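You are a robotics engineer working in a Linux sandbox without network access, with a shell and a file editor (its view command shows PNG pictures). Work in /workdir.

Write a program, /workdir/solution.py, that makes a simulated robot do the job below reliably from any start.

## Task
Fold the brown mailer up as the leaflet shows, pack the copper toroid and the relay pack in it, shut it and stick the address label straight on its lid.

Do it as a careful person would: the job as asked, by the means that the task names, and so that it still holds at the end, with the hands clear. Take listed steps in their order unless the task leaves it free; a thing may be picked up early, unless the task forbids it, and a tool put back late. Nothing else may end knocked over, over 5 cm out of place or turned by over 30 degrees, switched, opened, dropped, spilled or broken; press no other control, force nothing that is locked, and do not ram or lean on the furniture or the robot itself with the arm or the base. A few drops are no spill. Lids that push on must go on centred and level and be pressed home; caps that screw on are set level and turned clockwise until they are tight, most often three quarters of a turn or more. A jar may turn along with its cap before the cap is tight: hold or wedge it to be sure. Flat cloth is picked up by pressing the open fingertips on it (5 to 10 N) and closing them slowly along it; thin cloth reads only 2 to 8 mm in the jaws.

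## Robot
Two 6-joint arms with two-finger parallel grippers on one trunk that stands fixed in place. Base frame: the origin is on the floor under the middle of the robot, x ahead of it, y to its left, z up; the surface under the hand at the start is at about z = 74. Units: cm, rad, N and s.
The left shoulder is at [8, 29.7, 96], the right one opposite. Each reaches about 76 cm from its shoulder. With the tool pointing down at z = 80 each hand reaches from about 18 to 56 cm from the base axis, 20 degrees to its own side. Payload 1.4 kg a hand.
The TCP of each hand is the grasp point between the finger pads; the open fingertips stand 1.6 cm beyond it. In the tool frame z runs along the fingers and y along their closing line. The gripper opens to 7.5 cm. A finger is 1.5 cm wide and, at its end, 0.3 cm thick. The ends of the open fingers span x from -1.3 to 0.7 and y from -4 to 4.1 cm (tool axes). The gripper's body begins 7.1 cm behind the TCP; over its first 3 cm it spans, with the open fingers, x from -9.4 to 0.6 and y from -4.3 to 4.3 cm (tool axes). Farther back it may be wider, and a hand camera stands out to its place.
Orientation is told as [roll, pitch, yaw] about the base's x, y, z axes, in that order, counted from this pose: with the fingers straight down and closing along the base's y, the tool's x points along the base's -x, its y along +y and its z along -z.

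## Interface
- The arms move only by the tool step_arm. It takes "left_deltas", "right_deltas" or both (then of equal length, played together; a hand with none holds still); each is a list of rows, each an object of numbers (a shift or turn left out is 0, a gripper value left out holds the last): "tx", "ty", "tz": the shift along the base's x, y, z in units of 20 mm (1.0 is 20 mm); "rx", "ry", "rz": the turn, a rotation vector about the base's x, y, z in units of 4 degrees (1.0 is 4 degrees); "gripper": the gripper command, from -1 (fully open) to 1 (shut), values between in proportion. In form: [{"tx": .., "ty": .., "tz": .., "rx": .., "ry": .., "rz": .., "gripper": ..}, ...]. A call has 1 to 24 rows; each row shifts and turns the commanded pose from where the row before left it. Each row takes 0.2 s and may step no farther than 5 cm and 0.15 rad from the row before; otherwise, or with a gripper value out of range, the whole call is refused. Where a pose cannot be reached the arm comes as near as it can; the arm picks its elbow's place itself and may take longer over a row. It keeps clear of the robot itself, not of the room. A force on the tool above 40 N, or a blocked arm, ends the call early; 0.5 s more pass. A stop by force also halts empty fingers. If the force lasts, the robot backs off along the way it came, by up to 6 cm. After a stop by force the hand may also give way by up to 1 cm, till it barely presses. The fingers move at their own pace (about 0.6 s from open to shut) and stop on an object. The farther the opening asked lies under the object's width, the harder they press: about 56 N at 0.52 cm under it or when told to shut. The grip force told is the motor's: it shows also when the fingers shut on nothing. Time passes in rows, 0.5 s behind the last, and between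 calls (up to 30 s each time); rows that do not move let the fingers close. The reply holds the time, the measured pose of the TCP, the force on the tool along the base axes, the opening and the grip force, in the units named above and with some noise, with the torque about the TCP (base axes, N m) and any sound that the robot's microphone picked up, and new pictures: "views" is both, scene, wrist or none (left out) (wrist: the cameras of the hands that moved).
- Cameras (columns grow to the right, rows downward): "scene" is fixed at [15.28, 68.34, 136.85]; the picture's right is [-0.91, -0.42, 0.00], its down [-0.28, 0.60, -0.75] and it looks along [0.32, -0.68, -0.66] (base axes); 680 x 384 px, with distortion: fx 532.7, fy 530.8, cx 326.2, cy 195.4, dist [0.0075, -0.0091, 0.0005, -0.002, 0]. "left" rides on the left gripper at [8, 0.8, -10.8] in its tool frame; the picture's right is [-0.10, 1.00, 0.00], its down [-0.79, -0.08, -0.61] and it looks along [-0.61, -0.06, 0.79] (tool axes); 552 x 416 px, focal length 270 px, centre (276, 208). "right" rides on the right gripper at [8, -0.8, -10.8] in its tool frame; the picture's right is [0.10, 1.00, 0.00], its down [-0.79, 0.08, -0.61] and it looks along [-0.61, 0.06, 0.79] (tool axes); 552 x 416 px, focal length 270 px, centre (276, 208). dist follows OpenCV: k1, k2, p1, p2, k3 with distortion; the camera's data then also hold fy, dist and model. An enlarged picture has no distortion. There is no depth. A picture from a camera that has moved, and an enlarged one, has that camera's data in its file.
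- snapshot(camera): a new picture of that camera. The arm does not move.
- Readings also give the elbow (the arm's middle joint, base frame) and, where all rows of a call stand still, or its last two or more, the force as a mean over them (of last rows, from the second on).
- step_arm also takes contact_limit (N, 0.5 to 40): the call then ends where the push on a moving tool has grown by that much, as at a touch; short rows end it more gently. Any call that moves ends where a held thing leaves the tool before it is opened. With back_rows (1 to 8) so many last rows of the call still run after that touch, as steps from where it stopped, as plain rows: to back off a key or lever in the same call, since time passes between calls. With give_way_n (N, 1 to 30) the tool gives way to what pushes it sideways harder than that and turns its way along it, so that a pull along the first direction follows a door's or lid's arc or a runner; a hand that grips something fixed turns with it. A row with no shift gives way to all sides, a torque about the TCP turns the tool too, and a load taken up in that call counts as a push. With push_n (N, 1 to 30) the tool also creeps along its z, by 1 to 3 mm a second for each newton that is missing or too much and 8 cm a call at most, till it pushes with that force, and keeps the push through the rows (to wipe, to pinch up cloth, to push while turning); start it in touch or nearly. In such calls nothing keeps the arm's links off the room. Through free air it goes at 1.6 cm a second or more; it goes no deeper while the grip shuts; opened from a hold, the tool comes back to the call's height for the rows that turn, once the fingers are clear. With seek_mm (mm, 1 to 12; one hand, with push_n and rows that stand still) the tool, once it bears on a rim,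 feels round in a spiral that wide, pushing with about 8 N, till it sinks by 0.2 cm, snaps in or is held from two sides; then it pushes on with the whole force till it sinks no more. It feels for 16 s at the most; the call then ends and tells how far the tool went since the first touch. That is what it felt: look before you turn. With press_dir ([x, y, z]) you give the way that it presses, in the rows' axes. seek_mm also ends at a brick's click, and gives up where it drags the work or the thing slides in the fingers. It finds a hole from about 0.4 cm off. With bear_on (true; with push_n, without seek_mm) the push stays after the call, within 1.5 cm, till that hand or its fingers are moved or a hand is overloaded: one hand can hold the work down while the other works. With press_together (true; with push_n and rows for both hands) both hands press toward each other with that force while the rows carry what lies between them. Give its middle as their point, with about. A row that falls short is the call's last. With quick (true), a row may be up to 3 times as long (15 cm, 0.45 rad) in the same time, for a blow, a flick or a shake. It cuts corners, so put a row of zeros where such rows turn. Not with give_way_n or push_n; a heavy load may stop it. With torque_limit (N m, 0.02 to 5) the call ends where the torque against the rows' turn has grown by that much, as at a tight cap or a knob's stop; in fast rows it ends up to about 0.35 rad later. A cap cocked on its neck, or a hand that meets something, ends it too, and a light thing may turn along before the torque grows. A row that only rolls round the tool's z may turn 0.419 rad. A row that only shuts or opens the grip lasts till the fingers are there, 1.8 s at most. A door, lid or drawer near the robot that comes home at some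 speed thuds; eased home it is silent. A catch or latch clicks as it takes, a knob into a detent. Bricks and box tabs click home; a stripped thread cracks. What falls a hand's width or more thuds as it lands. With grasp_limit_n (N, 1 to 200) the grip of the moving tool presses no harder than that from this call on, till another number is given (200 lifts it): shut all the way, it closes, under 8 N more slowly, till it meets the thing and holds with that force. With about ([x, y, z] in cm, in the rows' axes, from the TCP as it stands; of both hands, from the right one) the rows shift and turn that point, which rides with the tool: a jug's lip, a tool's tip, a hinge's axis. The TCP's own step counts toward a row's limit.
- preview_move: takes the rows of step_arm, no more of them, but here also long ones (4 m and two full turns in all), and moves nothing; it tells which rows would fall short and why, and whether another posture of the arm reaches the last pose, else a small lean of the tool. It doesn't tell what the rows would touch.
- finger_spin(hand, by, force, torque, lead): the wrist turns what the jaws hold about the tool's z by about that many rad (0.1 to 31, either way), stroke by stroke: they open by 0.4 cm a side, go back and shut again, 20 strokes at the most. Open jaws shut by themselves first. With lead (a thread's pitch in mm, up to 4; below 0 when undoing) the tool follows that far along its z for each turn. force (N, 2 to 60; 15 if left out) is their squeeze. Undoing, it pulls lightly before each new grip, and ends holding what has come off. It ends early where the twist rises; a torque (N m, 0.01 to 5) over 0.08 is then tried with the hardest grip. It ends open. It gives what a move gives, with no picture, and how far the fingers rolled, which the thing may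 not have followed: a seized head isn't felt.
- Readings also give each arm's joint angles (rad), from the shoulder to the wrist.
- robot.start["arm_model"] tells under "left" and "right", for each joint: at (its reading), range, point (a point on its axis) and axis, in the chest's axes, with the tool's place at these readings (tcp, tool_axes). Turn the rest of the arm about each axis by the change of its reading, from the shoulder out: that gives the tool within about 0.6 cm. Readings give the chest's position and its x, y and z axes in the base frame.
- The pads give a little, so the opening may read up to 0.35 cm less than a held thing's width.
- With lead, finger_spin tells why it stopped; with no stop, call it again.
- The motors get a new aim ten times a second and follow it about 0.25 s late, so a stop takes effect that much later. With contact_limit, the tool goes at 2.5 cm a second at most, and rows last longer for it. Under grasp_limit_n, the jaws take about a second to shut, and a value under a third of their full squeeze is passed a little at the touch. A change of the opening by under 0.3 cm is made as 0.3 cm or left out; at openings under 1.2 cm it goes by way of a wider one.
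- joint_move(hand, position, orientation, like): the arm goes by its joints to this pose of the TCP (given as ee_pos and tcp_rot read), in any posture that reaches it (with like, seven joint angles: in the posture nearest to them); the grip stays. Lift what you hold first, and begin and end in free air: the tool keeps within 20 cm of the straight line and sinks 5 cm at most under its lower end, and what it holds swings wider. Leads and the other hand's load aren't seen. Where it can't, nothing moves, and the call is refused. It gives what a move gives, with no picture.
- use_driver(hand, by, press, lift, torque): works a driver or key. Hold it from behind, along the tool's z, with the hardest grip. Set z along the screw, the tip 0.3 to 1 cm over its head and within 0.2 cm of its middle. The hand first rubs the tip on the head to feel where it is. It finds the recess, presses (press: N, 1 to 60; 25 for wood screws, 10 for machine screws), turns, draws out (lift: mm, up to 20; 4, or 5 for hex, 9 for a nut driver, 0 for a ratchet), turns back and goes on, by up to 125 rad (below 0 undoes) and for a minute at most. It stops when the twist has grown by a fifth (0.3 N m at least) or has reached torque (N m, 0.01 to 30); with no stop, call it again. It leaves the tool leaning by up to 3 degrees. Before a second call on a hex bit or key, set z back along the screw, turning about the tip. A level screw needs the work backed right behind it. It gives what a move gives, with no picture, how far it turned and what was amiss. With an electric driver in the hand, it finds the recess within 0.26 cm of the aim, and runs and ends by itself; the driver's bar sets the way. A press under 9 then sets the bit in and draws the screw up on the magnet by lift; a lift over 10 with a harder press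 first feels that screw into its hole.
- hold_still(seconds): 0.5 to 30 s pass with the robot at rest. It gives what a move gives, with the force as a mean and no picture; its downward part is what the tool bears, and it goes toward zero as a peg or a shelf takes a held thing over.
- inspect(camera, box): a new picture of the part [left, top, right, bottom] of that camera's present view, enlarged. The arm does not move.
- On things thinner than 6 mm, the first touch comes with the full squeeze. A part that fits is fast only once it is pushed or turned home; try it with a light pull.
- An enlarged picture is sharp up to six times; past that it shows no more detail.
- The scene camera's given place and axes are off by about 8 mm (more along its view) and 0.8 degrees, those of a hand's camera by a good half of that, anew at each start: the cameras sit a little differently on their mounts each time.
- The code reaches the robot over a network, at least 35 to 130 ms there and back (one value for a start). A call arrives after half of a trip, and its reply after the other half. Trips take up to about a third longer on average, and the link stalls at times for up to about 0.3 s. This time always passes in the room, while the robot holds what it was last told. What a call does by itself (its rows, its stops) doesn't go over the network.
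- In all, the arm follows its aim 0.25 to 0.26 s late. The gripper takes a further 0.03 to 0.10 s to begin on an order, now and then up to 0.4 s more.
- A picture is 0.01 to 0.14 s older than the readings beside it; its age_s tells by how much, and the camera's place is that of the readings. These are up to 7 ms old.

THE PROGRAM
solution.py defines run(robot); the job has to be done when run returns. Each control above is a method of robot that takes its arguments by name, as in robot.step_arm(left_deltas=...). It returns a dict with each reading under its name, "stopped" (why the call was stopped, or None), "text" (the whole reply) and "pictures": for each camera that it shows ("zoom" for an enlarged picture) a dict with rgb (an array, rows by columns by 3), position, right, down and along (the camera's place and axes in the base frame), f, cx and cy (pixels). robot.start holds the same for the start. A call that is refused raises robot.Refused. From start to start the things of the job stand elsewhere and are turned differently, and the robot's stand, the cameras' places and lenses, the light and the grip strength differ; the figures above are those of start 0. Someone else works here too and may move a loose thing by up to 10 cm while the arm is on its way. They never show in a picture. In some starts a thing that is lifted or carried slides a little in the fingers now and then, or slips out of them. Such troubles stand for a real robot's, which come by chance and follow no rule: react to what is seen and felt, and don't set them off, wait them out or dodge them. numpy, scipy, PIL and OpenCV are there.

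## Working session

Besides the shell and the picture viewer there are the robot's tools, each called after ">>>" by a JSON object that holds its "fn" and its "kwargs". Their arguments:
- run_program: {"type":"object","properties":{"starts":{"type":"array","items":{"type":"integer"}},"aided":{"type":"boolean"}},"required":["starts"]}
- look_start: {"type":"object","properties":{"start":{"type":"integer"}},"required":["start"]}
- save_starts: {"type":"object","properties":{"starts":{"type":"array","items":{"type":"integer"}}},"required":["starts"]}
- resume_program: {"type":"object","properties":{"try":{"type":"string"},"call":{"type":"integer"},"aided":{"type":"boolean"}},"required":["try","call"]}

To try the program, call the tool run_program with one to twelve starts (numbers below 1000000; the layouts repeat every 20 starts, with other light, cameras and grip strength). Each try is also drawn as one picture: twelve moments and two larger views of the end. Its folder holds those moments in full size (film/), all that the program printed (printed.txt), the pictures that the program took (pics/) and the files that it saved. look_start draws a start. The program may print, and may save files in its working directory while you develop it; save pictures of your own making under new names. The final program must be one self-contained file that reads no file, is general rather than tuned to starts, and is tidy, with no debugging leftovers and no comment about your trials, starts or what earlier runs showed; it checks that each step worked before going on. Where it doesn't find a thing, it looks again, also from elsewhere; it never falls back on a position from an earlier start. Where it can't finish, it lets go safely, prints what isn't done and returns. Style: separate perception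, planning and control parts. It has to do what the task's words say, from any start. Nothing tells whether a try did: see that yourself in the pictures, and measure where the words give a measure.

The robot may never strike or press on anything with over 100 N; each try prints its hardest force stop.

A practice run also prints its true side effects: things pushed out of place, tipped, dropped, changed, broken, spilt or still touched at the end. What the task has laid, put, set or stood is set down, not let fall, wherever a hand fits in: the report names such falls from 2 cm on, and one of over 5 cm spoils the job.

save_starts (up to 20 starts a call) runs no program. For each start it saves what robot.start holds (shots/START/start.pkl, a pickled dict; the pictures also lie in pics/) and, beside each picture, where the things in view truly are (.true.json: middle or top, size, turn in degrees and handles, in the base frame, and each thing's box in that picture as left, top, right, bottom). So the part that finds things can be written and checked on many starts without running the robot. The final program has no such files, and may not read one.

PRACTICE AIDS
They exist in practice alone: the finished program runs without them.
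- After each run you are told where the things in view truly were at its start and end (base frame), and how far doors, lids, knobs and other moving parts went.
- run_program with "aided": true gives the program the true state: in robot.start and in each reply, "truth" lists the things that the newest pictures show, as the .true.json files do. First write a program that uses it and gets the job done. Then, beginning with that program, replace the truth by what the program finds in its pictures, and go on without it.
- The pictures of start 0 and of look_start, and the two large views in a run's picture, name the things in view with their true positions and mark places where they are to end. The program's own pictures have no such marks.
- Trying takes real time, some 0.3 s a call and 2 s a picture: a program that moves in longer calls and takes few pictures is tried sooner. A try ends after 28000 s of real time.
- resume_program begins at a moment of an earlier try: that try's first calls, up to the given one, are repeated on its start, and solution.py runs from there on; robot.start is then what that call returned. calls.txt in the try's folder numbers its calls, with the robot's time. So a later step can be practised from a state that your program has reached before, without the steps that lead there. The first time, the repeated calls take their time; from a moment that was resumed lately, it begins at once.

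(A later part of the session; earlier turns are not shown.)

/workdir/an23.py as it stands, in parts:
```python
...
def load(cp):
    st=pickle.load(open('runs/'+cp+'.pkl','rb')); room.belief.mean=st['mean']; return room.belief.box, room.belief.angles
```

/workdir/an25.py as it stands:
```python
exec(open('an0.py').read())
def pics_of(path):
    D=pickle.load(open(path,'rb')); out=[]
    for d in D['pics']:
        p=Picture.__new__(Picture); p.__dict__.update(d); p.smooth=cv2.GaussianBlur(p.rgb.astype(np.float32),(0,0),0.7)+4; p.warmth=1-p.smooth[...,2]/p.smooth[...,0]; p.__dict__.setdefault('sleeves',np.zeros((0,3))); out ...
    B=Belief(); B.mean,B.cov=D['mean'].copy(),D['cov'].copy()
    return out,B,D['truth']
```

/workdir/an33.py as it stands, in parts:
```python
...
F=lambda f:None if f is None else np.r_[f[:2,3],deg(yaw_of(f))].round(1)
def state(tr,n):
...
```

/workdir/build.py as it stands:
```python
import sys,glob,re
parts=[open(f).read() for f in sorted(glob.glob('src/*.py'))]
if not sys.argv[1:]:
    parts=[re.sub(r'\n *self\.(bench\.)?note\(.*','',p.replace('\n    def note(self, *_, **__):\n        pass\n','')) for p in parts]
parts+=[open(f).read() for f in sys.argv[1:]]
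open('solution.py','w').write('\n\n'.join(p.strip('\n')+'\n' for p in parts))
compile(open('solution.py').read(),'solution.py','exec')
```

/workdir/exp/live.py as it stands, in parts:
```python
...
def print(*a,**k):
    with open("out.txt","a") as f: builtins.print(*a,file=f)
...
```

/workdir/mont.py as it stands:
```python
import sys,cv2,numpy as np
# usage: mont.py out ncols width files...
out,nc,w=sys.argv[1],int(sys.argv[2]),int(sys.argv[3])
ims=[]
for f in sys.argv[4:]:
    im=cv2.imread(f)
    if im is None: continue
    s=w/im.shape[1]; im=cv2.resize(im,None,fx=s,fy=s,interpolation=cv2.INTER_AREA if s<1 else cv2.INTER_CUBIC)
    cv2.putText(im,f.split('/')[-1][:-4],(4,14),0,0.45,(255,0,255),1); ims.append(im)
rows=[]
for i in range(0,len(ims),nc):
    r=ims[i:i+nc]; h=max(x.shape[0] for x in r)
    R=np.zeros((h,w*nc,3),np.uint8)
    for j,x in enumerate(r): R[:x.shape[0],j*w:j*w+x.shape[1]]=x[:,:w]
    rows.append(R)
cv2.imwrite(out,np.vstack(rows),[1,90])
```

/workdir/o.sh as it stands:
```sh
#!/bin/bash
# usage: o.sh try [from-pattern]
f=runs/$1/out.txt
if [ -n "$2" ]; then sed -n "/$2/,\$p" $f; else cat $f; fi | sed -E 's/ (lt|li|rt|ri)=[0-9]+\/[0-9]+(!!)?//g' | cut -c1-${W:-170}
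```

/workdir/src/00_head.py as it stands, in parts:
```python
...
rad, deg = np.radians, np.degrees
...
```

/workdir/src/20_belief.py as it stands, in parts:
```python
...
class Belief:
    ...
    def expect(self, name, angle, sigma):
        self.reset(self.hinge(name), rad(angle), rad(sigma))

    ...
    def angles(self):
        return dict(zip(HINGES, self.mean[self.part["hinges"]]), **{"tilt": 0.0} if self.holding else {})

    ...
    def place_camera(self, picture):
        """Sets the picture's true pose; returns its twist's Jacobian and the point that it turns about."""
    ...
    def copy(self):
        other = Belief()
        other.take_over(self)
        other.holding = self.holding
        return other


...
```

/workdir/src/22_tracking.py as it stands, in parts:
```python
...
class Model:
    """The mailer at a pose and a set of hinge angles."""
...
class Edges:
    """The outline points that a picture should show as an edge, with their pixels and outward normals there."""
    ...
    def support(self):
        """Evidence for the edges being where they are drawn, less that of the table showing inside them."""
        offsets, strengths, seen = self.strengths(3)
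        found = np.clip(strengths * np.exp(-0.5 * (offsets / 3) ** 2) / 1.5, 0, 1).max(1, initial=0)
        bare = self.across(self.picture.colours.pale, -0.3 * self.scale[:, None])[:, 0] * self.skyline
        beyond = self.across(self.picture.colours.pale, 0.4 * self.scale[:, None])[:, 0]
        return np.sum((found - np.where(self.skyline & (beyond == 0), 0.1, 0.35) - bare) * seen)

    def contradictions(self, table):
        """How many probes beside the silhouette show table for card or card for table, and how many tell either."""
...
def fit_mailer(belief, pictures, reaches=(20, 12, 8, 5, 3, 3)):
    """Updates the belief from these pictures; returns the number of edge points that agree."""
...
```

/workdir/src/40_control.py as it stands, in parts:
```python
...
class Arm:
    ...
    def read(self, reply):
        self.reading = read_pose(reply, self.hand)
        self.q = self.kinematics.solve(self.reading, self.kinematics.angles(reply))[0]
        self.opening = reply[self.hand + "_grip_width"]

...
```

```bash
cd /workdir; ./o.sh 145_start200 "TASK back" | cut -c1-210 | head -90; echo ======; ./o.sh 145_start204 "TASK back" | cut -c1-260 | head -60
```

```text
TASK back call 173 t 309 real 247 cpu 45
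  move [  31.7   12.1 -126.5] -> [ 28.5   9.  -96. ]
  look[176] box [  31.6   12.1 -126.4] err [-0.8  0.1 -0.4] li=0/-2
     held[177] l tip [-2.5 -4.8  2.7] w 0.23 f [-3.7, 2.3, 10.2]  
  obs[185] box [ 28.7   9.  -95.8] err [-0.9  0.1 -0.8] front=80/79 ro=0/3 ri=0/-2
  look[188] box [ 28.8   9.  -95.8] err [-0.8  0.1 -0.8] 
     held[190] l tip [-2.9 -4.8  3.4] w 0.25 f [-1.9, 0.8, 12.9]  
  look[192] box [ 28.6   9.  -95.8] err [-0.9  0.1 -0.8] 
     held[193] r tip [6.5 6.7 0. ] w 0.00 f [-0.4, 1.7, 15.6]  
     tilted[196] l tip [-2.9  1.1  9. ] w 0.25 f [-8.5, -1.2, 1.1]  front=91 back=46 ro=3
  look[203] box [ 29.    8.8 -95.4] err [-0.8  0.  -0.4] 
     held[204] r tip [13.7 -3.   0.1] w 0.00 f [1.4, 2.0, 23.2]  
     handed[204] r tip [13.7 -3.   0.1] w 0.00 f [1.4, 2.0, 23.2]  front=87 back=20
  look[209] box [ 28.8   9.  -93.1] err [-1.   0.2  1.9] 
     at[211] l tip [-5.5 19.1  7.6] w 0.00 f [1.2, -0.6, -4.5] angles [31.7  8.1  1.8] lag [-0.1  0.4  0.3] more [-0.1  0.5  0.3] ro=3 front=80 back=28
     at[215] l tip [-5.6 11.1 15.3] w 0.00 f [3.1, 0.3, -2.3] angles [65.9  8.1  1.8] lag [-0.   0.1 -0.1] more [-0.3  1.6  0.2] front=80
     at[217] l tip [-5.8  1.1 15.9] w 0.00 f [6.2, 2.0, -0.4] angles [100.    8.1   1.8] lag [ 0.2 -0.4  0.2] more [-0.1  1.2  0.4] front=80 back=17
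     pushed[220] l tip [-5.8  1.1 15.9] w 0.00 f [6.2, 2.0, -0.4]  front=80 back=17
  obs[228] box [ 29.5   8.7 -95.6] err [-0.5  0.1 -0.6] TILT 18 front=80/86!! li=0/-3 rt=1/-1
TASK back call 228 t 445 real 387 cpu 64
  move [ 29.5   8.7 -95.6] -> [ 28.5   9.  -92. ]
  look[232] box [ 29.5   8.7 -95.6] err [-0.5  0.1 -0.6] TILT 18 front=80/86!! back=17/-13!! li=0/-3
     held[233] l tip [-5.8 -6.8  1.7] w 0.21 f [-4.6, 2.0, 2.7]  
  obs[242] box [ 29.    9.  -91.5] err [-0.4  0.1 -0.5] TILT 19 front=72/86!! li=0/-3 ro=0/-2 rt=1/-1
  look[246] box [ 28.9   9.  -91.5] err [-0.5  0.1 -0.5] TILT 19 front=72/86!! back=19/-15!! lid=0/17!! ro=0/-3
     held[247] l tip [-6.  -6.7  1.5] w 0.21 f [-6.3, -0.6, 1.6]  
  look[250] box [ 28.9   9.  -91.5] err [ 1.4 -1.5  0.5] TILT 4 back=19/-15!! lid=0/17!! ro=3/-3!!
back: the mailer is not where it was
     trouble: front=89 back=19 ro=3 ['fold_back', 'tilt_base', 'take_hold', '<lambda>', '_', 'look']
  obs[264] box [ 27.4  10.8 -92.2] err [-0.5  0.3 -0.2] TILT 18 front=80/88!! ro=0/-3
TASK back call 264 t 506 real 442 cpu 76
  move [ 27.4  10.8 -92.2] -> [ 36.   6. -92.]
  look[268] box [ 27.3  10.8 -92.2] err [-0.6  0.3 -0.2] TILT 18 front=80/88!! back=18/70!! ro=0/-3
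     held[269] l tip [-3.4 -5.5  2.4] w 0.21 f [-3.3, -0.2, 0.4]  
  obs[278] box [ 35.4   6.1 -91.5] err [-0.4  0.2 -0.5] TILT 18 front=73/101!! lbe=0/-3 ro=0/-5!!
  move [ 35.4   6.1 -91.5] -> [  37.5    3.  -101. ]
  look[281] box [ 35.5   6.1 -91.5] err [-0.3  0.2 -0.5] TILT 18 front=73/101!! back=19/58!! lid=0/30!! lbe=0/-3
     held[282] l tip [-5.6 -5.1  1.4] w 0.21 f [6.0, -0.5, 0.5]  
  obs[291] box [ 36.7   3.7 -99.5] err [-0.6 -0.5 -0.5] TILT 10 front=80/93!! ro=0/-3 rbe=1/-3
  move [ 36.7   3.7 -99.5] -> [  37.5    3.  -101. ]
  look[295] box [ 36.7   3.7 -99.6] err [-0.6 -0.5 -0.6] TILT 10 front=80/93!! back=19/57!! lid=0/35!! lfe=-1/-5 lg=0/2 ro=0/-3
     held[296] l tip [-5.7 -5.5  1.3] w 0.21 f [6.8, 0.7, 0.6]  
  obs[305] box [  36.9    3.7 -100.7] err [-0.6 -0.4 -0.7] TILT 9 front=80/92!! lfe=-1/-4 ro=0/-1 rbe=1/-6!!
  move [  36.9    3.7 -100.7] -> [  37.5    9.  -117. ]
  look[308] box [  36.9    3.7 -100.8] err [-0.6 -0.4 -0.8] TILT 9 front=80/92!! back=19/53!! lid=0/40!! lfe=-1/-5
     held[309] l tip [-5.4 -5.5  1.5] w 0.21 f [6.2, -0.1, 0.6]  
  obs[318] box [  37.6    9.  -117.3] err [-0.5 -0.2 -0.3] TILT 10 front=78/88!! rbe=1/-7!! rg=0/3
  move [  37.6    9.  -117.3] -> [ 36.  18. -67.]
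  look[322] box [  37.6    9.  -117.3] err [-0.5 -0.2 -0.3] TILT 10 front=78/88!! back=19/54!! lbe=0/-4
     held[323] l tip [-4.9 -5.9  1.4] w 0.21 f [-5.4, 2.7, 3.4]  
  obs[333] box [ 35.9  18.3 -67. ] err [-0.4 -0.1 -1. ] TILT 10 front=78/91!! lbe=0/-7!!
back: there is no room for the hands
     trouble: front=78 ['fold_back', 'stroke', 'prepare']
  obs[340] box [ 35.7  18.2 -66.8] err [-0.6 -0.2 -0.8] TILT 10 front=78/86!! lg=0/5!!
TASK back call 340 t 682 real 623 cpu 141
  look[344] box [ 35.7  18.2 -66.9] err [-0.6 -0.2 -0.9] TILT 10 front=78/86!! back=21/6!! lfe=0/-3 ro=0/-1 rg=0/4
     held[346] l tip [-3.7 -5.   2.6] w 0.25 f [-1.1, 5.4, 8.6]  
  look[349] box [ 35.   18.5 -66.2] err [-0.5 -0.3 -1.2] back=20/6!! lfe=0/-3 rg=0/5
     held[350] r tip [10.2  5.6 -0.4] w 0.00 f [0.4, 0.5, 11.8]  
     tilted[354] l tip [-2.7  2.2  9.4] w 0.25 f [-5.3, -3.3, 0.4]  front=91 ro=3 back=55
  look[364] box [ 35.   18.3 -66.2] err [-0.6 -0.5 -1.2] back=25/16!! lfe=0/-3
     held[365] r tip [11.8 -3.3 -0.2] w 0.00 f [-1.1, 0.9, 15.3]  
     handed[365] r tip [11.8 -3.3 -0.2] w 0.00 f [-1.1, 0.9, 15.3]  front=89 back=25
  look[371] box [ 35.3  18.6 -66.1] err [-0.3 -0.1 -1.1] front=80/86!! back=25/16!! lid=0/16!! tuck=1/-4!! lg=0/3
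     at[373] l tip [-5.7 19.3  6.9] w 0.00 f [7.2, 3.7, -2.8] angles [28.2  8.1  1.8] lag [0.1 0.6 0.1] more [0.1 0.7 0.1] front=80 back=30
     at[375] l tip [-6.  11.5 14.7] w 0.00 f [7.9, 5.3, -1.4] angles [64.1  8.1  1.8] lag [ 0.4 -0.   0.4] more [0.6 0.7 0.6] ro=3 lid=7 front=80
     at[377] l tip [-5.7  1.1 16. ] w 0.00 f [6.7, 4.9, -0.7] angles [100.    8.1   1.8] lag [ 0.1 -0.3  0.2] more [0.7 0.4 0.8] lid=7 front=80 back=98
     pushed[380] l tip [-5.7  1.1 16. ] w 0.00 f [6.7, 4.9, -0.7]  lid=7 front=80 back=98
  obs[388] box [ 34.9  18.5 -65.3] err [-0.6 -0.2 -0.3] front=80/79
TASK back call 388 t 798 real 760 cpu 158
Not done: back: it did not work out in several tries
     trouble: front=80 ['work']
======
TASK back call 143 t 257 real 217 cpu 36
  move [  32.3    0.5 -112.4] -> [ 30.  -3. -92.]
  look[145] box [  32.3    0.5 -112.5] err [0.2 0.4 0.5] rfe=-1/2
     held[146] l tip [-4.5 -4.9  2.7] w 0.23 f [-4.1, 3.3, 9.2]  
  obs[154] box [ 30.3  -2.8 -91.4] err [0.2 0.3 0.6] front=80/79
  look[156] box [ 30.4  -2.9 -91.4] err [0.3 0.2 0.6] rfe=-1/1
   [157] left hand out of reach, approached as far as the arm can: row 16 (row 16: the arm would meet the robot's body;
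SHORT time: 289.8
left_ee_pos: [24.3, 0.84, 79.39]
left_tcp_rot: [0.271, -0.861, -1.782]
left_wrist_force: [-2.2, 0.7, 3.5]
left_moment: [-0.18, -0.19, 0.08]
left_grip_width: 0.26
left_finger_force: 54.9
left_joint angles: [0.878, 0.283, 0.0, 2.684, -0.635, 1.15, -0.597]
left_elbow: [12.0, 22.81, 121.4]
left hand out of reach, approached as far as the arm can: row 16 (row 16: the arm would meet the robot's body; short by 2.2 cm and 0.087 rad)
right_ee_pos: [37.32, -9.98, 77.29]
right_tcp_rot: [0.442, 0.035, 0.0]
right_wrist_force: [-5.6, -0.4, 2.2]
right_moment: [-0.12, 0.02, 0.08]
right_grip_width: 0.0
right_finger_force: 38.8
right_joint angles: [0.342, 0.689, 0.0, 1.854, 0.473, 1.145, 0.377]
right_elbow: [23.69, -23.71, 116.4]
left joints allow a turn about the tool's z of: [0.175, -0.524]
chest position: [-0.01, -0.01, 96.01]
chest axes: [[1.0, 0.0, 0.0001], [0.0, 1.0, 0.0], [-0.0001, 0.0,
back: a move fell short
     trouble: front=78 ['fold_back', 'tilt_base', 'take_hold', 'take_down', 'play', 'play', 'play_rows', '<lambda>', '_', '<lambda>', '_', 'send']
  obs[168] box [ 30.6  -2.8 -91. ] err [0.3 0.2 1. ] front=79/78
TASK back call 168 t 303 real 258 cpu 43
  look[172] box [ 30.6  -2.8 -90.9] err [0.3 0.2 1.1] rfe=-1/1
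   [173] left hand out of reach, approached as far as the arm can: row 16 (row 16: the arm would meet the robot's body;
SHORT time: 319.2
left_ee_pos: [24.31, 0.86, 79.26]
left_tcp_rot: [0.323, -0.855, -1.806]
left_wrist_force: [-1.9, 1.7, 3.8]
left_moment: [-0.05, -0.19, 0.02]
left_grip_width: 0.26
left_finger_force: 54.6
left_joint angles: [0.897, 0.291, 0.0, 2.707, -0.695, 1.192, -0.592]
left_elbow: [12.02, 22.49, 121.31]
left hand out of reach, approached as far as the arm can: row 16 (row 16: the arm would meet the robot's body; short by 3.4 cm and 0.14 rad)
right_ee_pos: [37.6, -9.96, 77.22]
right_tcp_rot: [0.441, 0.035, 0.0]
right_wrist_force: [-6.5, -0.7, 2.5]
right_moment: [-0.13, 0.03, 0.04]
right_grip_width: 0.0
right_finger_force: 42.2
right_joint angles: [0.34, 0.698, 0.0, 1.84, 0.478, 1.145, 0.375]
right_elbow: [23.89, -23.7, 116.2]
left joints allow a turn about the tool's z of: [0.175, -0.524]
chest position: [-0.01, -0.01, 96.01]
chest axes: [[1.0, 0.0, 0.0001], [0.0, 1.0, 0.0], [-0.0001, 0.0, 
back: a move fell short
     trouble: front=77 ['fold_back', 'tilt_base', 'take_hold', 'take_down', 'play', 'play', 'play_rows', '<lambda>', '_', '<lambda>', '_', 'send']
  obs[184] box [ 30.7  -2.7 -90.5] err [0.3 0.3 0.5] front=77/76
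TASK back call 184 t 332 real 284 cpu 50
  look[188] box [ 30.7  -2.8 -90.4] err [0.3 0.2 0.6] 
```

```bash
cd /workdir; cat > an140.py <<'E'
import pickle,glob,numpy as np,re
exec(open('an33.py').read().split("if __name__")[0]) if 0 else None
np.set_printoptions(precision=2,suppress=True,linewidth=200)
for f in sorted(glob.glob('runs/1[34]*/beam.pkl')):
    fh=open(f,'rb'); out=[]
    while 1:
        try: n,h,c,lee,txt=pickle.load(fh)
        except EOFError: break
        out.append((n,h,lee,txt))
    ok=[l.min() for n,h,l,t in out if not t]
    s='%s ok min %.2f'%(f[5:-9],min(ok)) if ok else f[5:-9]
    for n,h,l,t in out:
        if t and h in t[0][:6]:
            r=int(re.search(r'row (\d+)',t[0])[1]); s+='\n      FAIL %d %s row %d lee %s %s'%(n,h,r,l[max(0,r-3):r+2],t[0][60:130])
    if 'FAIL' in s or (ok and min(ok)<0.3): print(s)
E
python3 an140.py; ./o.sh 145_start204 "TASK back call 184" | grep -v "^left_\|^right_\|^chest\|^SHORT\|^left j" | cut -c1-200 | head -40; ls runs/145_start200/s209* runs/145_start200/s228* runs/145_start200/s21*; cat an33.py | head -30; cat vj.py
```

```text
139_start164 ok min -0.34
      FAIL 136 left row 16 lee [ 1.96  0.46 -0.31 -0.38 -0.21] w 16 (row 16: the arm would meet the robot's body; short by 3.5 cm and
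      FAIL 152 left row 16 lee [ 2.17  0.67 -0.37 -0.45 -0.32] w 16 (row 16: the arm would meet the robot's body; short by 2.5 cm and
      FAIL 588 right row 10 lee [ 0.49  0.09 -0.3  -0.45 -0.31] ow 10 (row 10: the arm would meet the robot's body; short by 0.6 cm an
      FAIL 590 right row 2 lee [ 0.52 -0.64 -1.07 -0.65] ow 2 (row 2: the arm would meet the robot's body; short by 0.4 cm and 
139_start172 ok min 0.24
139_start179 ok min 0.28
140_start180 ok min 0.27
140_start184 ok min -0.06
      FAIL 149 left row 16 lee [ 2.24  0.81 -0.2  -0.25  0.04] w 16 (row 16: the arm would meet the robot's body; short by 2.1 cm and
      FAIL 175 right row 20 lee [ 2.53  1.06 -0.09  0.07  0.26] ow 20 (row 20: the arm would meet the robot's body; short by 0.7 cm an
140_start185 ok min -0.08
140_start188 ok min -0.34
140_start189 ok min -0.29
140_start190 ok min 0.62
      FAIL 133 right row 5 lee [0.68 0.4  0.12 0.12 0.12] ow 5 (row 5: the arm would meet the robot's body; short by 0.9 cm and 
140_start191 ok min 0.20
      FAIL 148 left row 1 lee [1.09 1.4  1.64] w 1 (row 1: the arm would meet the robot's body; short by 0.7 cm and 0
      FAIL 200 right row 1 lee [0.06 0.09 0.09] ow 1 (row 1: the arm would meet the robot's body; short by 1.8 cm and 
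      FAIL 912 left row 1 lee [16.26 15.99 15.92] w 1 (row 1: the arm would meet the other arm; short by 1.7 cm and 0.03
      FAIL 914 left row 1 lee [17.52 17.03 16.68] w 1 (row 1: the arm would meet the other arm; short by 1.3 cm and 0.05
140_start196 ok min -0.02
142_start102 ok min -0.65
142_start107 ok min -0.24
142_start109 ok min 0.46
      FAIL 628 right row 3 lee [ 0.21 -0.19 -0.63  0.13  0.29] ow 3 (row 3: the arm would meet the robot's body; short by 0.5 cm and 
      FAIL 631 right row 1 lee [-0.17  0.38  0.34] ow 1 (row 1: the arm would meet the robot's body; short by 1.0 cm and 
142_start111 ok min 0.18
      FAIL 95 left row 1 lee [1.08 1.44 1.67] w 1 (row 1: the arm would meet the robot's body; short by 0.7 cm and 0
      FAIL 148 right row 1 lee [0.46 0.69 0.92] ow 1 (row 1: the arm would meet the robot's body; short by 1.1 cm and 
142_start114 ok min -0.36
142_start115 ok min 0.02
142_start116 ok min 0.43
      FAIL 652 right row 1 lee [10.1   9.99] ow 1 (row 1: the arm would meet the other arm; short by 0.9 cm and 0.0
      FAIL 675 right row 2 lee [10.91 10.48 10.24 10.02] ow 2 (row 2: the arm would meet the other arm; short by 0.6 cm and 0.0
      FAIL 689 right row 2 lee [10.88 10.45 10.2   9.98] ow 2 (row 2: the arm would meet the other arm; short by 0.6 cm and 0.0
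      FAIL 703 right row 2 lee [10.92 10.49 10.25 10.02] ow 2 (row 2: the arm would meet the other arm; short by 0.7 cm and 0.0
      FAIL 717 right row 2 lee [10.93 10.5  10.25 10.03] ow 2 (row 2: the arm would meet the other arm; short by 0.7 cm and 0.0
142_start117 ok min 0.27
143_start113 ok min 0.11
143_start115 ok min 0.10
143_start180 ok min -0.08
143_start184 ok min -0.02
143_start185 ok min 0.10
143_start186 ok min -0.44
143_start188 ok min 0.20
143_start190 ok min 0.37
      FAIL 138 right row 5 lee [0.72 0.43 0.14 0.14 0.14] ow 5 (row 5: the arm would meet the robot's body; short by 0.7 cm and 
145_start204 ok min -0.46
      FAIL 157 left row 16 lee [2.13 0.84 0.   0.1  0.28] w 16 (row 16: the arm would meet the robot's body; short by 2.2 cm and
      FAIL 173 left row 16 lee [ 1.82  0.49 -0.25 -0.16  0.05] w 16 (row 16: the arm would meet the robot's body; short by 3.4 cm and
      FAIL 189 left row 19 lee [ 1.76  0.34 -0.21 -0.17 -0.01] w 19 (row 19: the arm would meet the robot's body; short by 2.6 cm and
TASK back call 184 t 332 real 284 cpu 50
  look[188] box [ 30.7  -2.8 -90.4] err [0.3 0.2 0.6] 
   [189] left hand out of reach, approached as far as the arm can: row 19 (row 19: the arm would meet the robot's body;
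left hand out of reach, approached as far as the arm can: row 19 (row 19: the arm would meet the robot's body; short by 2.6 cm and 0.122 rad)
back: a move fell short
     trouble: front=76 ['fold_back', 'tilt_base', 'take_hold', 'take_down', 'play', 'play', 'play_rows', '<lambda>', '_', '<lambda>', '_', 'send']
  obs[200] box [ 30.9  -3.3 -90.1] err [0.3 0.2 0.9] front=80/79
TASK back call 200 t 366 real 314 cpu 59
  look[203] box [ 30.9  -3.3 -90.1] err [0.3 0.2 0.9] rfe=-1/1
     held[205] l tip [-3.4 -4.6  3.4] w 0.26 f [-4.0, -1.0, 10.2]  
  look[207] box [ 31.1  -3.2 -89.6] err [0.1 0.3 0.4] rfe=-1/1
     held[208] r tip [6.6 6.7 0.3] w 0.00 f [-2.6, 0.8, 27.3]  
     tilted[212] l tip [-3.4  2.   9. ] w 0.26 f [-12.8, 2.4, 0.3]  front=93 back=49 ro=3
  look[220] box [ 31.   -3.2 -89.5] err [-0.2  0.3  0.5] rfe=-1/1
     held[221] r tip [12.1 -1.6  0.2] w 0.00 f [1.5, -1.2, 27.1]  
     handed[221] r tip [12.1 -1.6  0.2] w 0.00 f [1.5, -1.2, 27.1]  front=87 back=22
  look[228] box [ 31.2  -3.1 -87.8] err [0.  0.4 2.2] rfe=-1/1
     at[230] l tip [-5.4 18.9  8.1] w 0.00 f [7.0, -2.1, -4.2] angles [33.2  8.1  1.8] lag [-0.2  0.3  0.2] more [-0.2  0.4  0.2] ro=3 front=80
     at[233] l tip [-5.9 11.3 15.2] w 0.00 f [8.8, 0.3, -1.8] angles [66.2  8.1  1.8] lag [ 0.3 -0.2  0.1] more [ 0.7 -0.4  0.7] ro=3 lid=8 front=80
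     at[236] l tip [-5.2  0.9 16.5] w 0.00 f [4.4, -0.7, -0.3] angles [99.1  8.1  1.8] lag [-0.4  0.1 -0.3] more [-0.5 -0.  -0.3] lid=7 front=80 back=100
     at[238] l tip [-5.8 -7.1 11.3] w 0.00 f [5.1, 0.0, 0.8] angles [132.    8.1   1.8] lag [ 0.2 -0.1  0.3] more [-0.2 -0.2  0.1] lid=7 front=80
     pushed[241] l tip [-5.8 -7.1 11.3] w 0.00 f [5.1, 0.0, 0.8]  lid=7 front=80
  obs[249] box [ 31.3  -3.1 -89.3] err [0.1 0.4 0.7] front=80/81
TASK back call 249 t 482 real 451 cpu 72
Not done: back: it did not work out in several tries
     trouble: front=80 ['work']
runs/145_start200/s209_look_left.jpg
runs/145_start200/s212_at.jpg
runs/145_start200/s216_at.jpg
runs/145_start200/s218_at.jpg
runs/145_start200/s228_obs_left.jpg
runs/145_start200/s228_obs_right.jpg
runs/145_start200/s228_obs_scene.jpg
exec(open('an25.py').read())
import os
np.set_printoptions(precision=2,suppress=True,linewidth=200)
F=lambda f:None if f is None else np.r_[f[:2,3],deg(yaw_of(f))].round(1)
def state(tr,n):
    st=pickle.load(open('runs/%s/cp%03d.pkl'%(tr,n),'rb')); B=Belief(); B.mean,B.cov=st['mean'],st['cov']
    R=Room({h:Kinematics(st['start'],h) for h in HANDS},B); tb=Table.__new__(Table); tb.__dict__.update(st['table']); tb.__dict__.setdefault('side',min(-58,st['label'][1,3]-24)); R.things['table']=tb; R.things['feeder']=feeder_block(st['label'])
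    if 'leaflet' not in tb.__dict__:
        cache='runs/%s/leaf.npy'%tr
        if not os.path.exists(cache):
            P=pics_of(glob.glob('runs/%s/k*_survey.pkl'%tr)[0])[0]; np.save(cache,leaflet_cells([p for p in P if p.source!='scene'][-6:]))
        tb.leaflet=np.load(cache); tb.clear(tb.bare)
    places={i:st['places'][i.name] for i in ITEMS if i.name in st['places']}
    for i,f in places.items(): R.things[i.name]=i.block(f)
    return st,R,B,places
if 0:
  for tr,n in (('119_start25',51),('119_start34',50),('119_start37',42)):
    st,R,B,places=state(tr,n)
    for h in HANDS:
        a=st['arms'][h]; print(tr,h,'mount',a['mount'][:3,3]-a['nominal_mount'][:3,3],B.mean[B.part[h]][:22])
# virtual job: planning only.  usage: vj.py try[:call] ...
exec(open('an33.py').read())
import re
def virtual(tr,n=None):
    fresh=n is None
    if n is None: n=int(re.search(r'TASK clearing call (\d+)',open('runs/%s/out.txt'%tr).read())[1])
    st,R,B,places=state(tr,n); log=[]; t0=time.time()
    class W:
        def __init__(s): s.places=places; s.label=st['label']; s.locked=set(st['locked']); s.inside=[]
        def observe(s,h=()): pass
        def forget_item(s,i): s.places.pop(i,None); R.things.pop(i.name,None)
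        def contents(s): return s.inside
        def find_label_again(s): pass
        def label_on_lid(s): return 1
        def search_item(s,i): raise Trouble('search')
    w=W(); A=lambda n,a:B.expect(n,a,1)
    class Bn:
        def release(s,*a): pass
        def back_off(s): raise SystemError
        def slide(s,p): B.put(p.path[-1],.1,.1); log.append('SW'[p.leans is p.WALL_LEANS]+'%s'%F(B.box).round().astype(int))
        def carry(s,p): B.put(p.path[-1],.1,.1); log.append('C%s'%F(B.box).round().astype(int))
        def pinch(s,p,a): A('front',22); log.append('pinch')
        def fold_over(s,p): A('front',80); log.append('fold')
        def tilt_base(s,p): A('back',64 if p.end>120 else 50); log.append('tilt%s%d/%d/%d'%(p.hand[0],p.end,p.tilt,deg(np.arccos(-p.grip.tool[2,2]))))
        def push(s,p,d=0):
            if 'ear' in p.panel: A(p.panel,90)
            else: A('back',40 if p.stages[-1].angles['back']==85 else 64 if deg(B.angles['back'])<58 else 83)
            log.append(''.join(x[0] for x in p.panel.split()))
        def swing(s,p,d): A(p.panel,55 if p.panel=='tuck' else 88); log.append(''.join(x[0] for x in p.panel.split()))
        def roll(s,p):
            for part in ("outer","top","inner","front ear","back ear"): A(f"{p.hand} {part}",89.5); w.locked.add(f"{p.hand} {part}")
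            A('front',88); A('back',88); log.append('roll')
        def shut(s,p):
            for n in ('lid','tuck'): A(n,90)
            log.append('shut')
    class H:
        def transfer(s,i,planner,into):
            p=planner(w.places[i]); log.append(('pack ' if into else 'park ')+i.name[0]+p.hand[0])
            if into: w.inside.append(i)
            else: w.places[i]=p.result; R.things[i.name]=i.block(p.result)
        def drag(s,i,planner):
            p=planner(w.places[i]); log.append('drag '+i.name[0]+p.hand[0]+str(F(p.result).round())); w.places[i]=p.result; R.things[i.name]=i.block(p.result)
        def peel(s,p): log.append('peel'+p.hand[0])
        def hover(s,p): return 1
        def lay(s,*a): pass
        def smooth(s,*a): pass
    j=Job.__new__(Job); j.cramps=0; j.belief,j.room,j.watcher,j.bench,j.handling=B,R,w,Bn(),H()
    j.unchecked=False; j.misses=0; j.front_was=-90; j.laying=None; j.__dict__.update(st['job']); j.layout=None
    if fresh: j.done-={'clearing'}
    else: j.layout=Layout.__new__(Layout); j.layout.verdicts={}; j.layout.__dict__.update(st['layout']); j.tries.clear()
    R.caution=0; log.append(str(F(B.box).round()))
    try:
        while (t:=j.next_task()) is not None:
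            t1=time.time(); j.tries[t[0]]+=1; j.moving=[]; t[1]()
            if time.time()-t1>20: log.append('(%.0fs)'%(time.time()-t1))
            if j.tries[t[0]]>8: raise Trouble('loop')
        log.append('DONE')
    except Trouble as e: log.append('!! %s: %s'%(t[0],e))
    print(tr,'L%d'%(int(tr.split('start')[1])%20),' '.join(log).replace('  ',' ').replace('[ ','['),'%.0fs'%(time.time()-t0),flush=True)
if __name__=='__main__':
  for a in sys.argv[1:]:
    virtual(*[int(x) if x.isdigit() else x for x in a.split(':')])
```

```bash
cd /workdir; R=runs/145_start200; python3 mont.py v/a.jpg 3 520 $R/s209_look_left.jpg runs/145_start204/s228_look_left.jpg $R/s371_look_left.jpg $R/s212_at.jpg $R/s216_at.jpg $R/s228_obs_left.jpg $R/s228_obs_right.jpg $R/s228_obs_scene.jpg $R/s203_look_right.jpg; for f in runs/14[023]_start*/out.txt; do grep -A1 "handed\[" $f | grep -o "look.*err \[[^]]*\]" | sed 's/.*err//' | tr '\n' ' '; grep -B2 "handed\[" $f | grep -o "look.*err \[[^]]*\]" | sed 's/.*err/<-/' | tr '\n' ' ';  grep -A2 "handed\[" $f | grep -o "at\[[0-9]*\] [lr]" | cut -d' ' -f2 | tr '\n' ' '; echo -n "; "; done; echo; cat an25.py; grep -n "holding" src/20_belief.py
```

```text
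 [-1.  -0.4 -0.2] <- [-1.2 -0.5  0.4] l ;  [-0.2  0.3  0.1] <- [-0.2  0.4  0.5] r ;  [-0.1  0.6  0.8] <- [-0.4  1.2  0.6] r ;  [ 0.4 -0.6 -0.4] <- [ 0.3 -0.5 -0.4] r ;  [-0.9 -0.3 -0.2] <- [-1.  -0.2 -0.7] r ;  [1.2 0.1 0.4] <- [1.  0.  0.8] l ;  [-0.4 -0.4 -0.2] <- [-0.5 -0.4 -0.3] r ;  [-1.4  1.   0.3] <- [-1.3  1.1  0.6] r ;  [-1.5 -0.5 -1.3] <- [-1.4 -0.3 -0.9] r ;  [0.2 0.2 0.5] <- [0.  0.4 0.7] r ;  [-0.7  0.4 -0.5] <- [-0.8  0.2 -0.3] l ;  [-1.6  0.1  1. ] <- [-1.8  0.1  0.7] r ;  [0.5 0.6 1. ] <- [0.4 0.4 0.9] l ;  [0.3 1.3 1.6] <- [0.4 1.1 1.8] l ;  [0.4 0.8 2.2] <- [0.3 0.8 1.9] r ;  [-0.8 -0.5 -1.1] <- [-0.9 -0.5 -1. ] r ;  [-1.5 -0.6 -0.5] <- [-1.7 -0.4 -0.9] r ;  [-1.   0.3  1.1] <- [-1.1  0.4  1.2] l ;  [0.7 0.3 0.9] <- [0.4 0.3 0.4] r ;  [-0.4 -0.2  0.1] <- [-0.6 -0.2  0.1] l ;  [0.4 1.4 1. ] <- [0.5 1.2 1.2] l ;  [0.4 0.6 0.6] <- [0.3 0.5 0.6] l ;  [-0.4  0.2  0.4] <- [-0.3  0.2 -0.2] r ;  [-1.7  0.3  0.5] <- [-1.8  0.2  0.3] r ;  [0.6 0.3 0.9] <- [0.4 0.4 0.5] r ;  [0.7 1.1 1. ] <- [0.6 1.1 1. ] l ;  [0.4 0.5 0.4] <- [0.3 0.5 0.5] l ;  [-1.5  0.1  0.4] <- [-1.7  0.1  0.5] l ;  [-1.  -0.1 -0.5] <- [-1.  -0.3 -0.3] l ;  [-0.2  0.2 -0.3] <- [-0.2  0.4 -0.1] r ;  [-0.2  0.7  0.9] <- [-0.4  0.5  0.5] l ;  [ 0.3 -0.6 -0.2] <- [ 0.4 -0.4 -0.2] r ;  [-0.8  0.2 -1.2] <- [-1.   0.2 -1. ] r ;  [1.5 0.3 0.6] <- [1.3 0.1 0.6] l ;  [-1.3  1.3  0.5] <- [-1.4  1.1  0.7] r ;  [-0.5  0.5 -0.6] <- [-0.7  0.4 -0.3] l ; 
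exec(open('an0.py').read())
def pics_of(path):
    D=pickle.load(open(path,'rb')); out=[]
    for d in D['pics']:
        p=Picture.__new__(Picture); p.__dict__.update(d); p.smooth=cv2.GaussianBlur(p.rgb.astype(np.float32),(0,0),0.7)+4; p.warmth=1-p.smooth[...,2]/p.smooth[...,0]; p.__dict__.setdefault('sleeves',np.zeros((0,3))); out.append(p)
    B=Belief(); B.mean,B.cov=D['mean'].copy(),D['cov'].copy()
    return out,B,D['truth']
125:        self.holding = {}  # for each hand that holds the mailer down, the mailer's frame and the hold
170:        return dict(zip(HINGES, self.mean[self.part["hinges"]]), **{"tilt": 0.0} if self.holding else {})
194:        other.holding = self.holding
```

View /workdir/v/a.jpg

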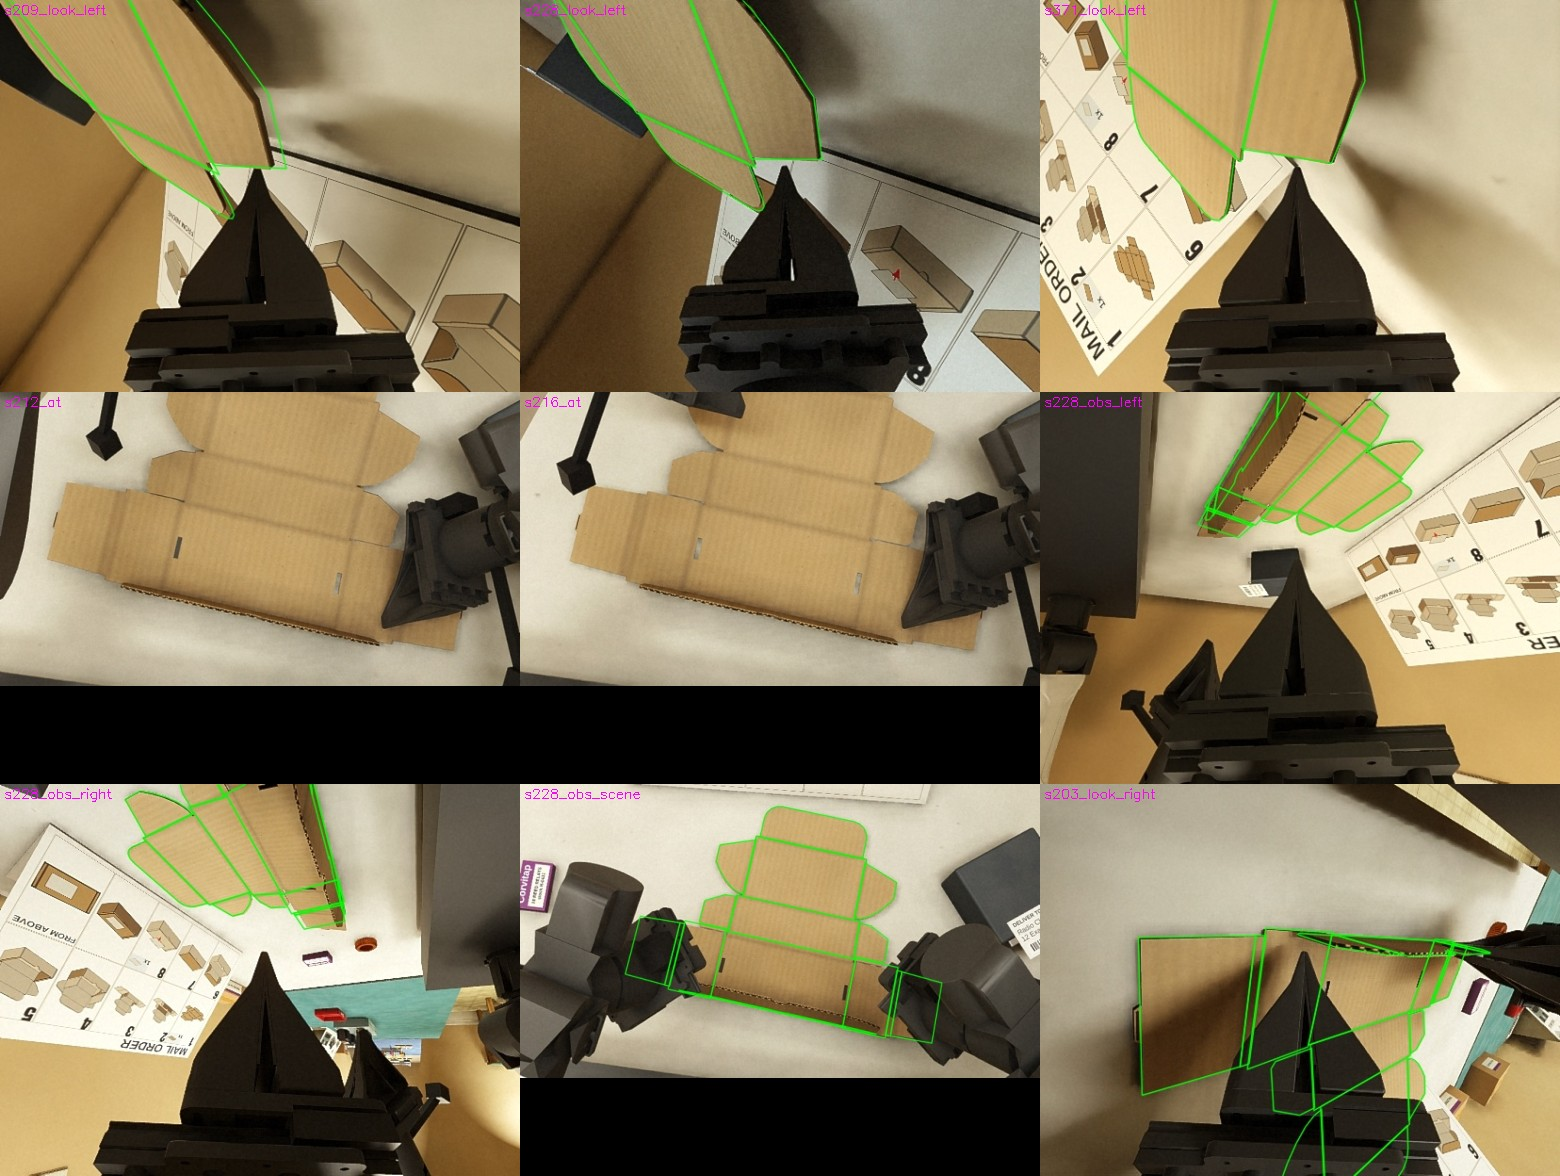

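```bash
cd /workdir; python3 build.py >/dev/null; cat > an141.py <<'E'
exec(open('an33.py').read())
st,R,B0,places=state('145_start200',173); table=R.things['table']
for n in (228,242):
    P,B,T=pics_of('runs/145_start200/k%03d_obs.pkl'%n)
    print(n,'prior',F(B.box),{k:int(deg(v)) for k,v in B.angles.items() if abs(v)>.03})
    trial=B.copy(); fit_mailer(trial,P); print(' trial',F(trial.box),{k:int(deg(v)) for k,v in trial.angles.items() if abs(v)>.03})
    for name,b in (('trial',trial),('prior',B)):
        for p in P: b.place_camera(p)
        out=[]
        for a in (-6,0,6,10,14,16,18,20,22,26,30,40,56):
            m=Model(b.box,{**b.angles,'back':rad(a)})
            out.append('%d:%.0f/%d'%(a,sum(Edges(p,m).support() for p in P),sum(Edges(p,m).contradictions(table)[0] for p in P)))
        print(' ',name,' '.join(out))
    for a in (0,10,18,26):
        t=B.copy(); t.expect('back',a,3); t0=time.time(); k=fit_mailer(t,P); m=Model(t.box,t.angles)
        print('  fit from',a,k,'%.0f/%d'%(sum(Edges(p,m).support() for p in P),sum(Edges(p,m).contradictions(table)[0] for p in P)),F(t.box),{k:int(deg(v)) for k,v in t.angles.items() if abs(v)>.03},'%.1fs'%(time.time()-t0))
E
python3 an141.py; sed -n 1,62p src/22_tracking.py; sed -n 160,218p src/20_belief.py
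```

```text
228 prior [ 28.8   9.  -93.1] {'front': 79, 'back': 56, 'left top': 1, 'left inner': -3, 'right outer': 1, 'right back ear': 1}
 trial [ 29.5   9.  -95.6] {'front': 84, 'back': 45, 'left outer': 1, 'left inner': -2, 'right back ear': 2}
  trial -6:365/69 0:232/73 6:162/76 10:238/72 14:139/73 16:33/76 18:-59/79 20:-79/87 22:-86/111 26:-138/125 30:-194/163 40:-88/193 56:-74/195
  prior -6:-304/288 0:-234/277 6:-143/231 10:-3/189 14:92/138 16:167/136 18:226/127 20:176/124 22:103/120 26:-11/153 30:-81/166 40:-455/339 56:-547/386
  fit from 0 585 420/26 [ 29.5   8.8 -95.6] {'front': 85, 'back': -2, 'left top': 2, 'left inner': -3} 0.2s
  fit from 10 952 696/2 [ 28.9   8.8 -95.7] {'front': 83, 'back': 16, 'left outer': 1, 'left inner': -2, 'right back ear': 1} 0.3s
  fit from 18 947 694/2 [ 28.9   8.8 -95.7] {'front': 83, 'back': 16, 'left outer': 1, 'left inner': -2, 'right back ear': 1} 0.2s
  fit from 26 940 693/2 [ 28.9   8.8 -95.7] {'front': 83, 'back': 16, 'left outer': 1, 'left inner': -2, 'right outer': 1, 'right back ear': 1} 0.2s
242 prior [ 28.5   9.  -92. ] {'front': 86, 'back': -13, 'lid': 14, 'tuck': -2, 'left inner': -3, 'left front ear': -2}
 trial [ 29.    9.  -91.6] {'front': 86, 'back': -13, 'lid': 15, 'tuck': -2, 'left inner': -3}
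  trial -6:94/185 0:-22/214 6:-8/204 10:-136/200 14:-213/204 16:-349/205 18:-406/206 20:-436/214 22:-457/225 26:-504/258 30:-532/335 40:76/175 56:110/180
  prior -6:-219/138 0:-370/200 6:-46/163 10:75/148 14:-9/146 16:-7/146 18:-37/147 20:-57/145 22:-173/150 26:-335/180 30:-370/209 40:-347/217 56:-323/206
  fit from 0 745 610/43 [ 29.    9.  -91.5] {'front': 86, 'back': -13, 'lid': 15, 'tuck': -2, 'left inner': -3} 0.2s
  fit from 10 680 287/121 [ 28.4   9.  -91.6] {'front': 74, 'back': 18, 'lid': 13, 'tuck': -2, 'left inner': -2, 'left front ear': -1, 'right outer': 2, 'right top': -1, 'right front ear': -2} 0.2s
  fit from 18 521 157/120 [ 28.4   9.  -91.5] {'front': 80, 'back': 18, 'lid': 13, 'tuck': -2, 'left inner': -2, 'left front ear': -2, 'right outer': 1, 'right top': -1} 0.2s
  fit from 26 517 121/120 [ 28.4   9.  -91.5] {'front': 84, 'back': 18, 'lid': 13, 'tuck': -2, 'left inner': -2, 'left front ear': -2, 'right outer': 1} 0.2s
# ---------------------------------------------------------------- perception: the mailer's edges


class Outline:
    """Points along the edges of the mailer's panels."""

    def __init__(self, spacing=0.4):
        points, outward, panel = [], [], []
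        for index, (_, _, _, corners) in enumerate(PANELS.values()):
            for a, b in zip(corners, np.roll(corners, -1, 0)):
                count = max(1, int(np.linalg.norm(b - a) / spacing))
                points += [a + (b - a) * (i + 0.5) / count for i in range(count)]
                outward += [np.cross(unit(b - a), Z)] * count
                panel += [index] * count
        self.points, self.outward, self.panel = np.array(points), np.array(outward), np.array(panel)
        self.carries = np.array([[name in family(hinge) for hinge in HINGES] for name in PANEL_NAMES])


OUTLINE = Outline()


class Model:
    """The mailer at a pose and a set of hinge angles."""

    def __init__(self, box, angles):
        local, self.box, self.tipped = panel_poses(angles), box, tips_up(angles)
        self.poses = np.array([box @ local[name] for name in PANEL_NAMES])
        own = self.poses[OUTLINE.panel]
        self.points = np.einsum("nij,nj->ni", own[:, :3, :3], OUTLINE.points) + own[:, :3, 3]
        self.outward, self.faces = np.einsum("nij,nj->ni", own[:, :3, :3], OUTLINE.outward), own[:, :3, 2]

    def first_hit(self, eye, rays):
        """For each ray, the depth at which it first meets a panel (inf for none), and that panel's normal."""
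        nearest, normals = np.full(len(rays), np.inf), np.zeros_like(rays)
        for t, (_, _, _, corners) in zip(self.poses, PANELS.values()):
            start, way = (eye - t[:3, 3]) @ t[:3, :3], rays @ t[:3, :3]
            depth = (CARD / 2 - start[2]) / np.where(np.abs(way[:, 2]) < 1e-9, 1e-9, way[:, 2])
            spots = (start + depth[:, None] * way)[:, :2]
            near = np.flatnonzero((depth > 0) & (depth < nearest)
                                  & np.all((spots > corners.min(0)[:2]) & (spots < corners.max(0)[:2]), 1))
            hit = near[inside_polygon(corners, spots[near])] if len(near) else near
            nearest[hit], normals[hit] = depth[hit], t[:3, 2]
        return nearest, normals

    def jacobian(self, belief, chosen, gradients):
        """Rows for residuals with these gradients at some outline points, over the mailer's part of the state."""
        points = self.points[chosen]
        rows = np.zeros((len(points), len(belief.mean)))
        rows[:, belief.part["box"]] = np.c_[gradients, np.cross(points - self.box[:3, 3], gradients)]
        for j, name in enumerate(HINGES):
            _, pivot, axis, _ = PANELS[name]
            t = self.poses[j + 1]
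            lever = np.cross(points - apply(t, pivot), gradients) @ (t[:3, :3] @ axis)
            carried = OUTLINE.carries[OUTLINE.panel[chosen], j]
            rows[:, belief.hinge(name)] = lever * (carried - float(self.tipped and name == "back"))
        return rows


class Edges:
    """The outline points that a picture should show as an edge, with their pixels and outward normals there."""

    def __init__(self, picture, model, among=slice(None)):
    def expect(self, name, angle, sigma):
        self.reset(self.hinge(name), rad(angle), rad(sigma))

    @property
    def box(self):
        state = self.mean[self.part["box"]]
        return pose(state[:3], rot(np.r_[state[3:5], 0]) @ rot(Z * state[5]))

    @property
    def angles(self):
        return dict(zip(HINGES, self.mean[self.part["hinges"]]), **{"tilt": 0.0} if self.holding else {})

    def arm_error(self, hand, basis):
        return basis @ self.mean[self.part[hand]] + self.mean[self.part[hand + " jitter"]]

    def place_camera(self, picture):
        """Sets the picture's true pose; returns its twist's Jacobian and the point that it turns about."""
        jacobian = np.zeros((6, len(self.mean)))
        if picture.source == "scene":
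            picture.pose = twisted(picture.read, self.mean[self.part["scene"]])
            jacobian[:, self.part["scene"]] = np.eye(6)
            return jacobian, picture.pose[:3, 3]
        tool = twisted(picture.tool, self.arm_error(picture.source, picture.basis))
        picture.pose = tool @ picture.mount
        jacobian[:, self.part[picture.source]] = picture.basis
        jacobian[:, self.part[picture.source + " jitter"]] = np.eye(6)
        return jacobian, tool[:3, 3]

    def take_over(self, other):
        self.mean, self.cov = other.mean.copy(), other.cov.copy()

    def copy(self):
        other = Belief()
        other.take_over(self)
        other.holding = self.holding
        return other


def find_fingertips(picture, mount):
    """The camera's mount, shifted so that the open fingertips lie where a close-up shows them; or None."""
    corners = np.array([[0.55, s * 3.87, TIP - 0.02] for s in (-1, 1)])
    found, width = [], int(picture.size[0]) // 2
    for left in (0, width):
        bright = picture.smooth[:, left:left + width].max(2)
        finger, ground = np.percentile(bright, 3), np.percentile(bright[:len(bright) // 2], 50)
        dark = np.uint8(bright < 0.6 * finger + 0.4 * ground)
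        labels = cv2.connectedComponents(cv2.morphologyEx(dark, cv2.MORPH_OPEN, disc(2)))[1]
        counts = np.bincount(labels[-1])[1:]
        if not counts.any():
            return None
        rows, columns = np.nonzero(labels == 1 + np.argmax(counts))
        found.append(vec(left + columns[rows < rows.min() + 0.005 * picture.f].mean(), rows.min() - 0.5))

    def misses(shift):
        picture.pose = pose(shift) @ mount
        return np.r_[(picture.project(corners) - found).ravel(), shift]

    fit = least_squares(misses, np.zeros(3))
    return pose(fit.x) @ mount if np.linalg.norm(fit.x) < 2.8 and np.abs(fit.fun[:4]).max() < 0.015 * picture.f else None
```

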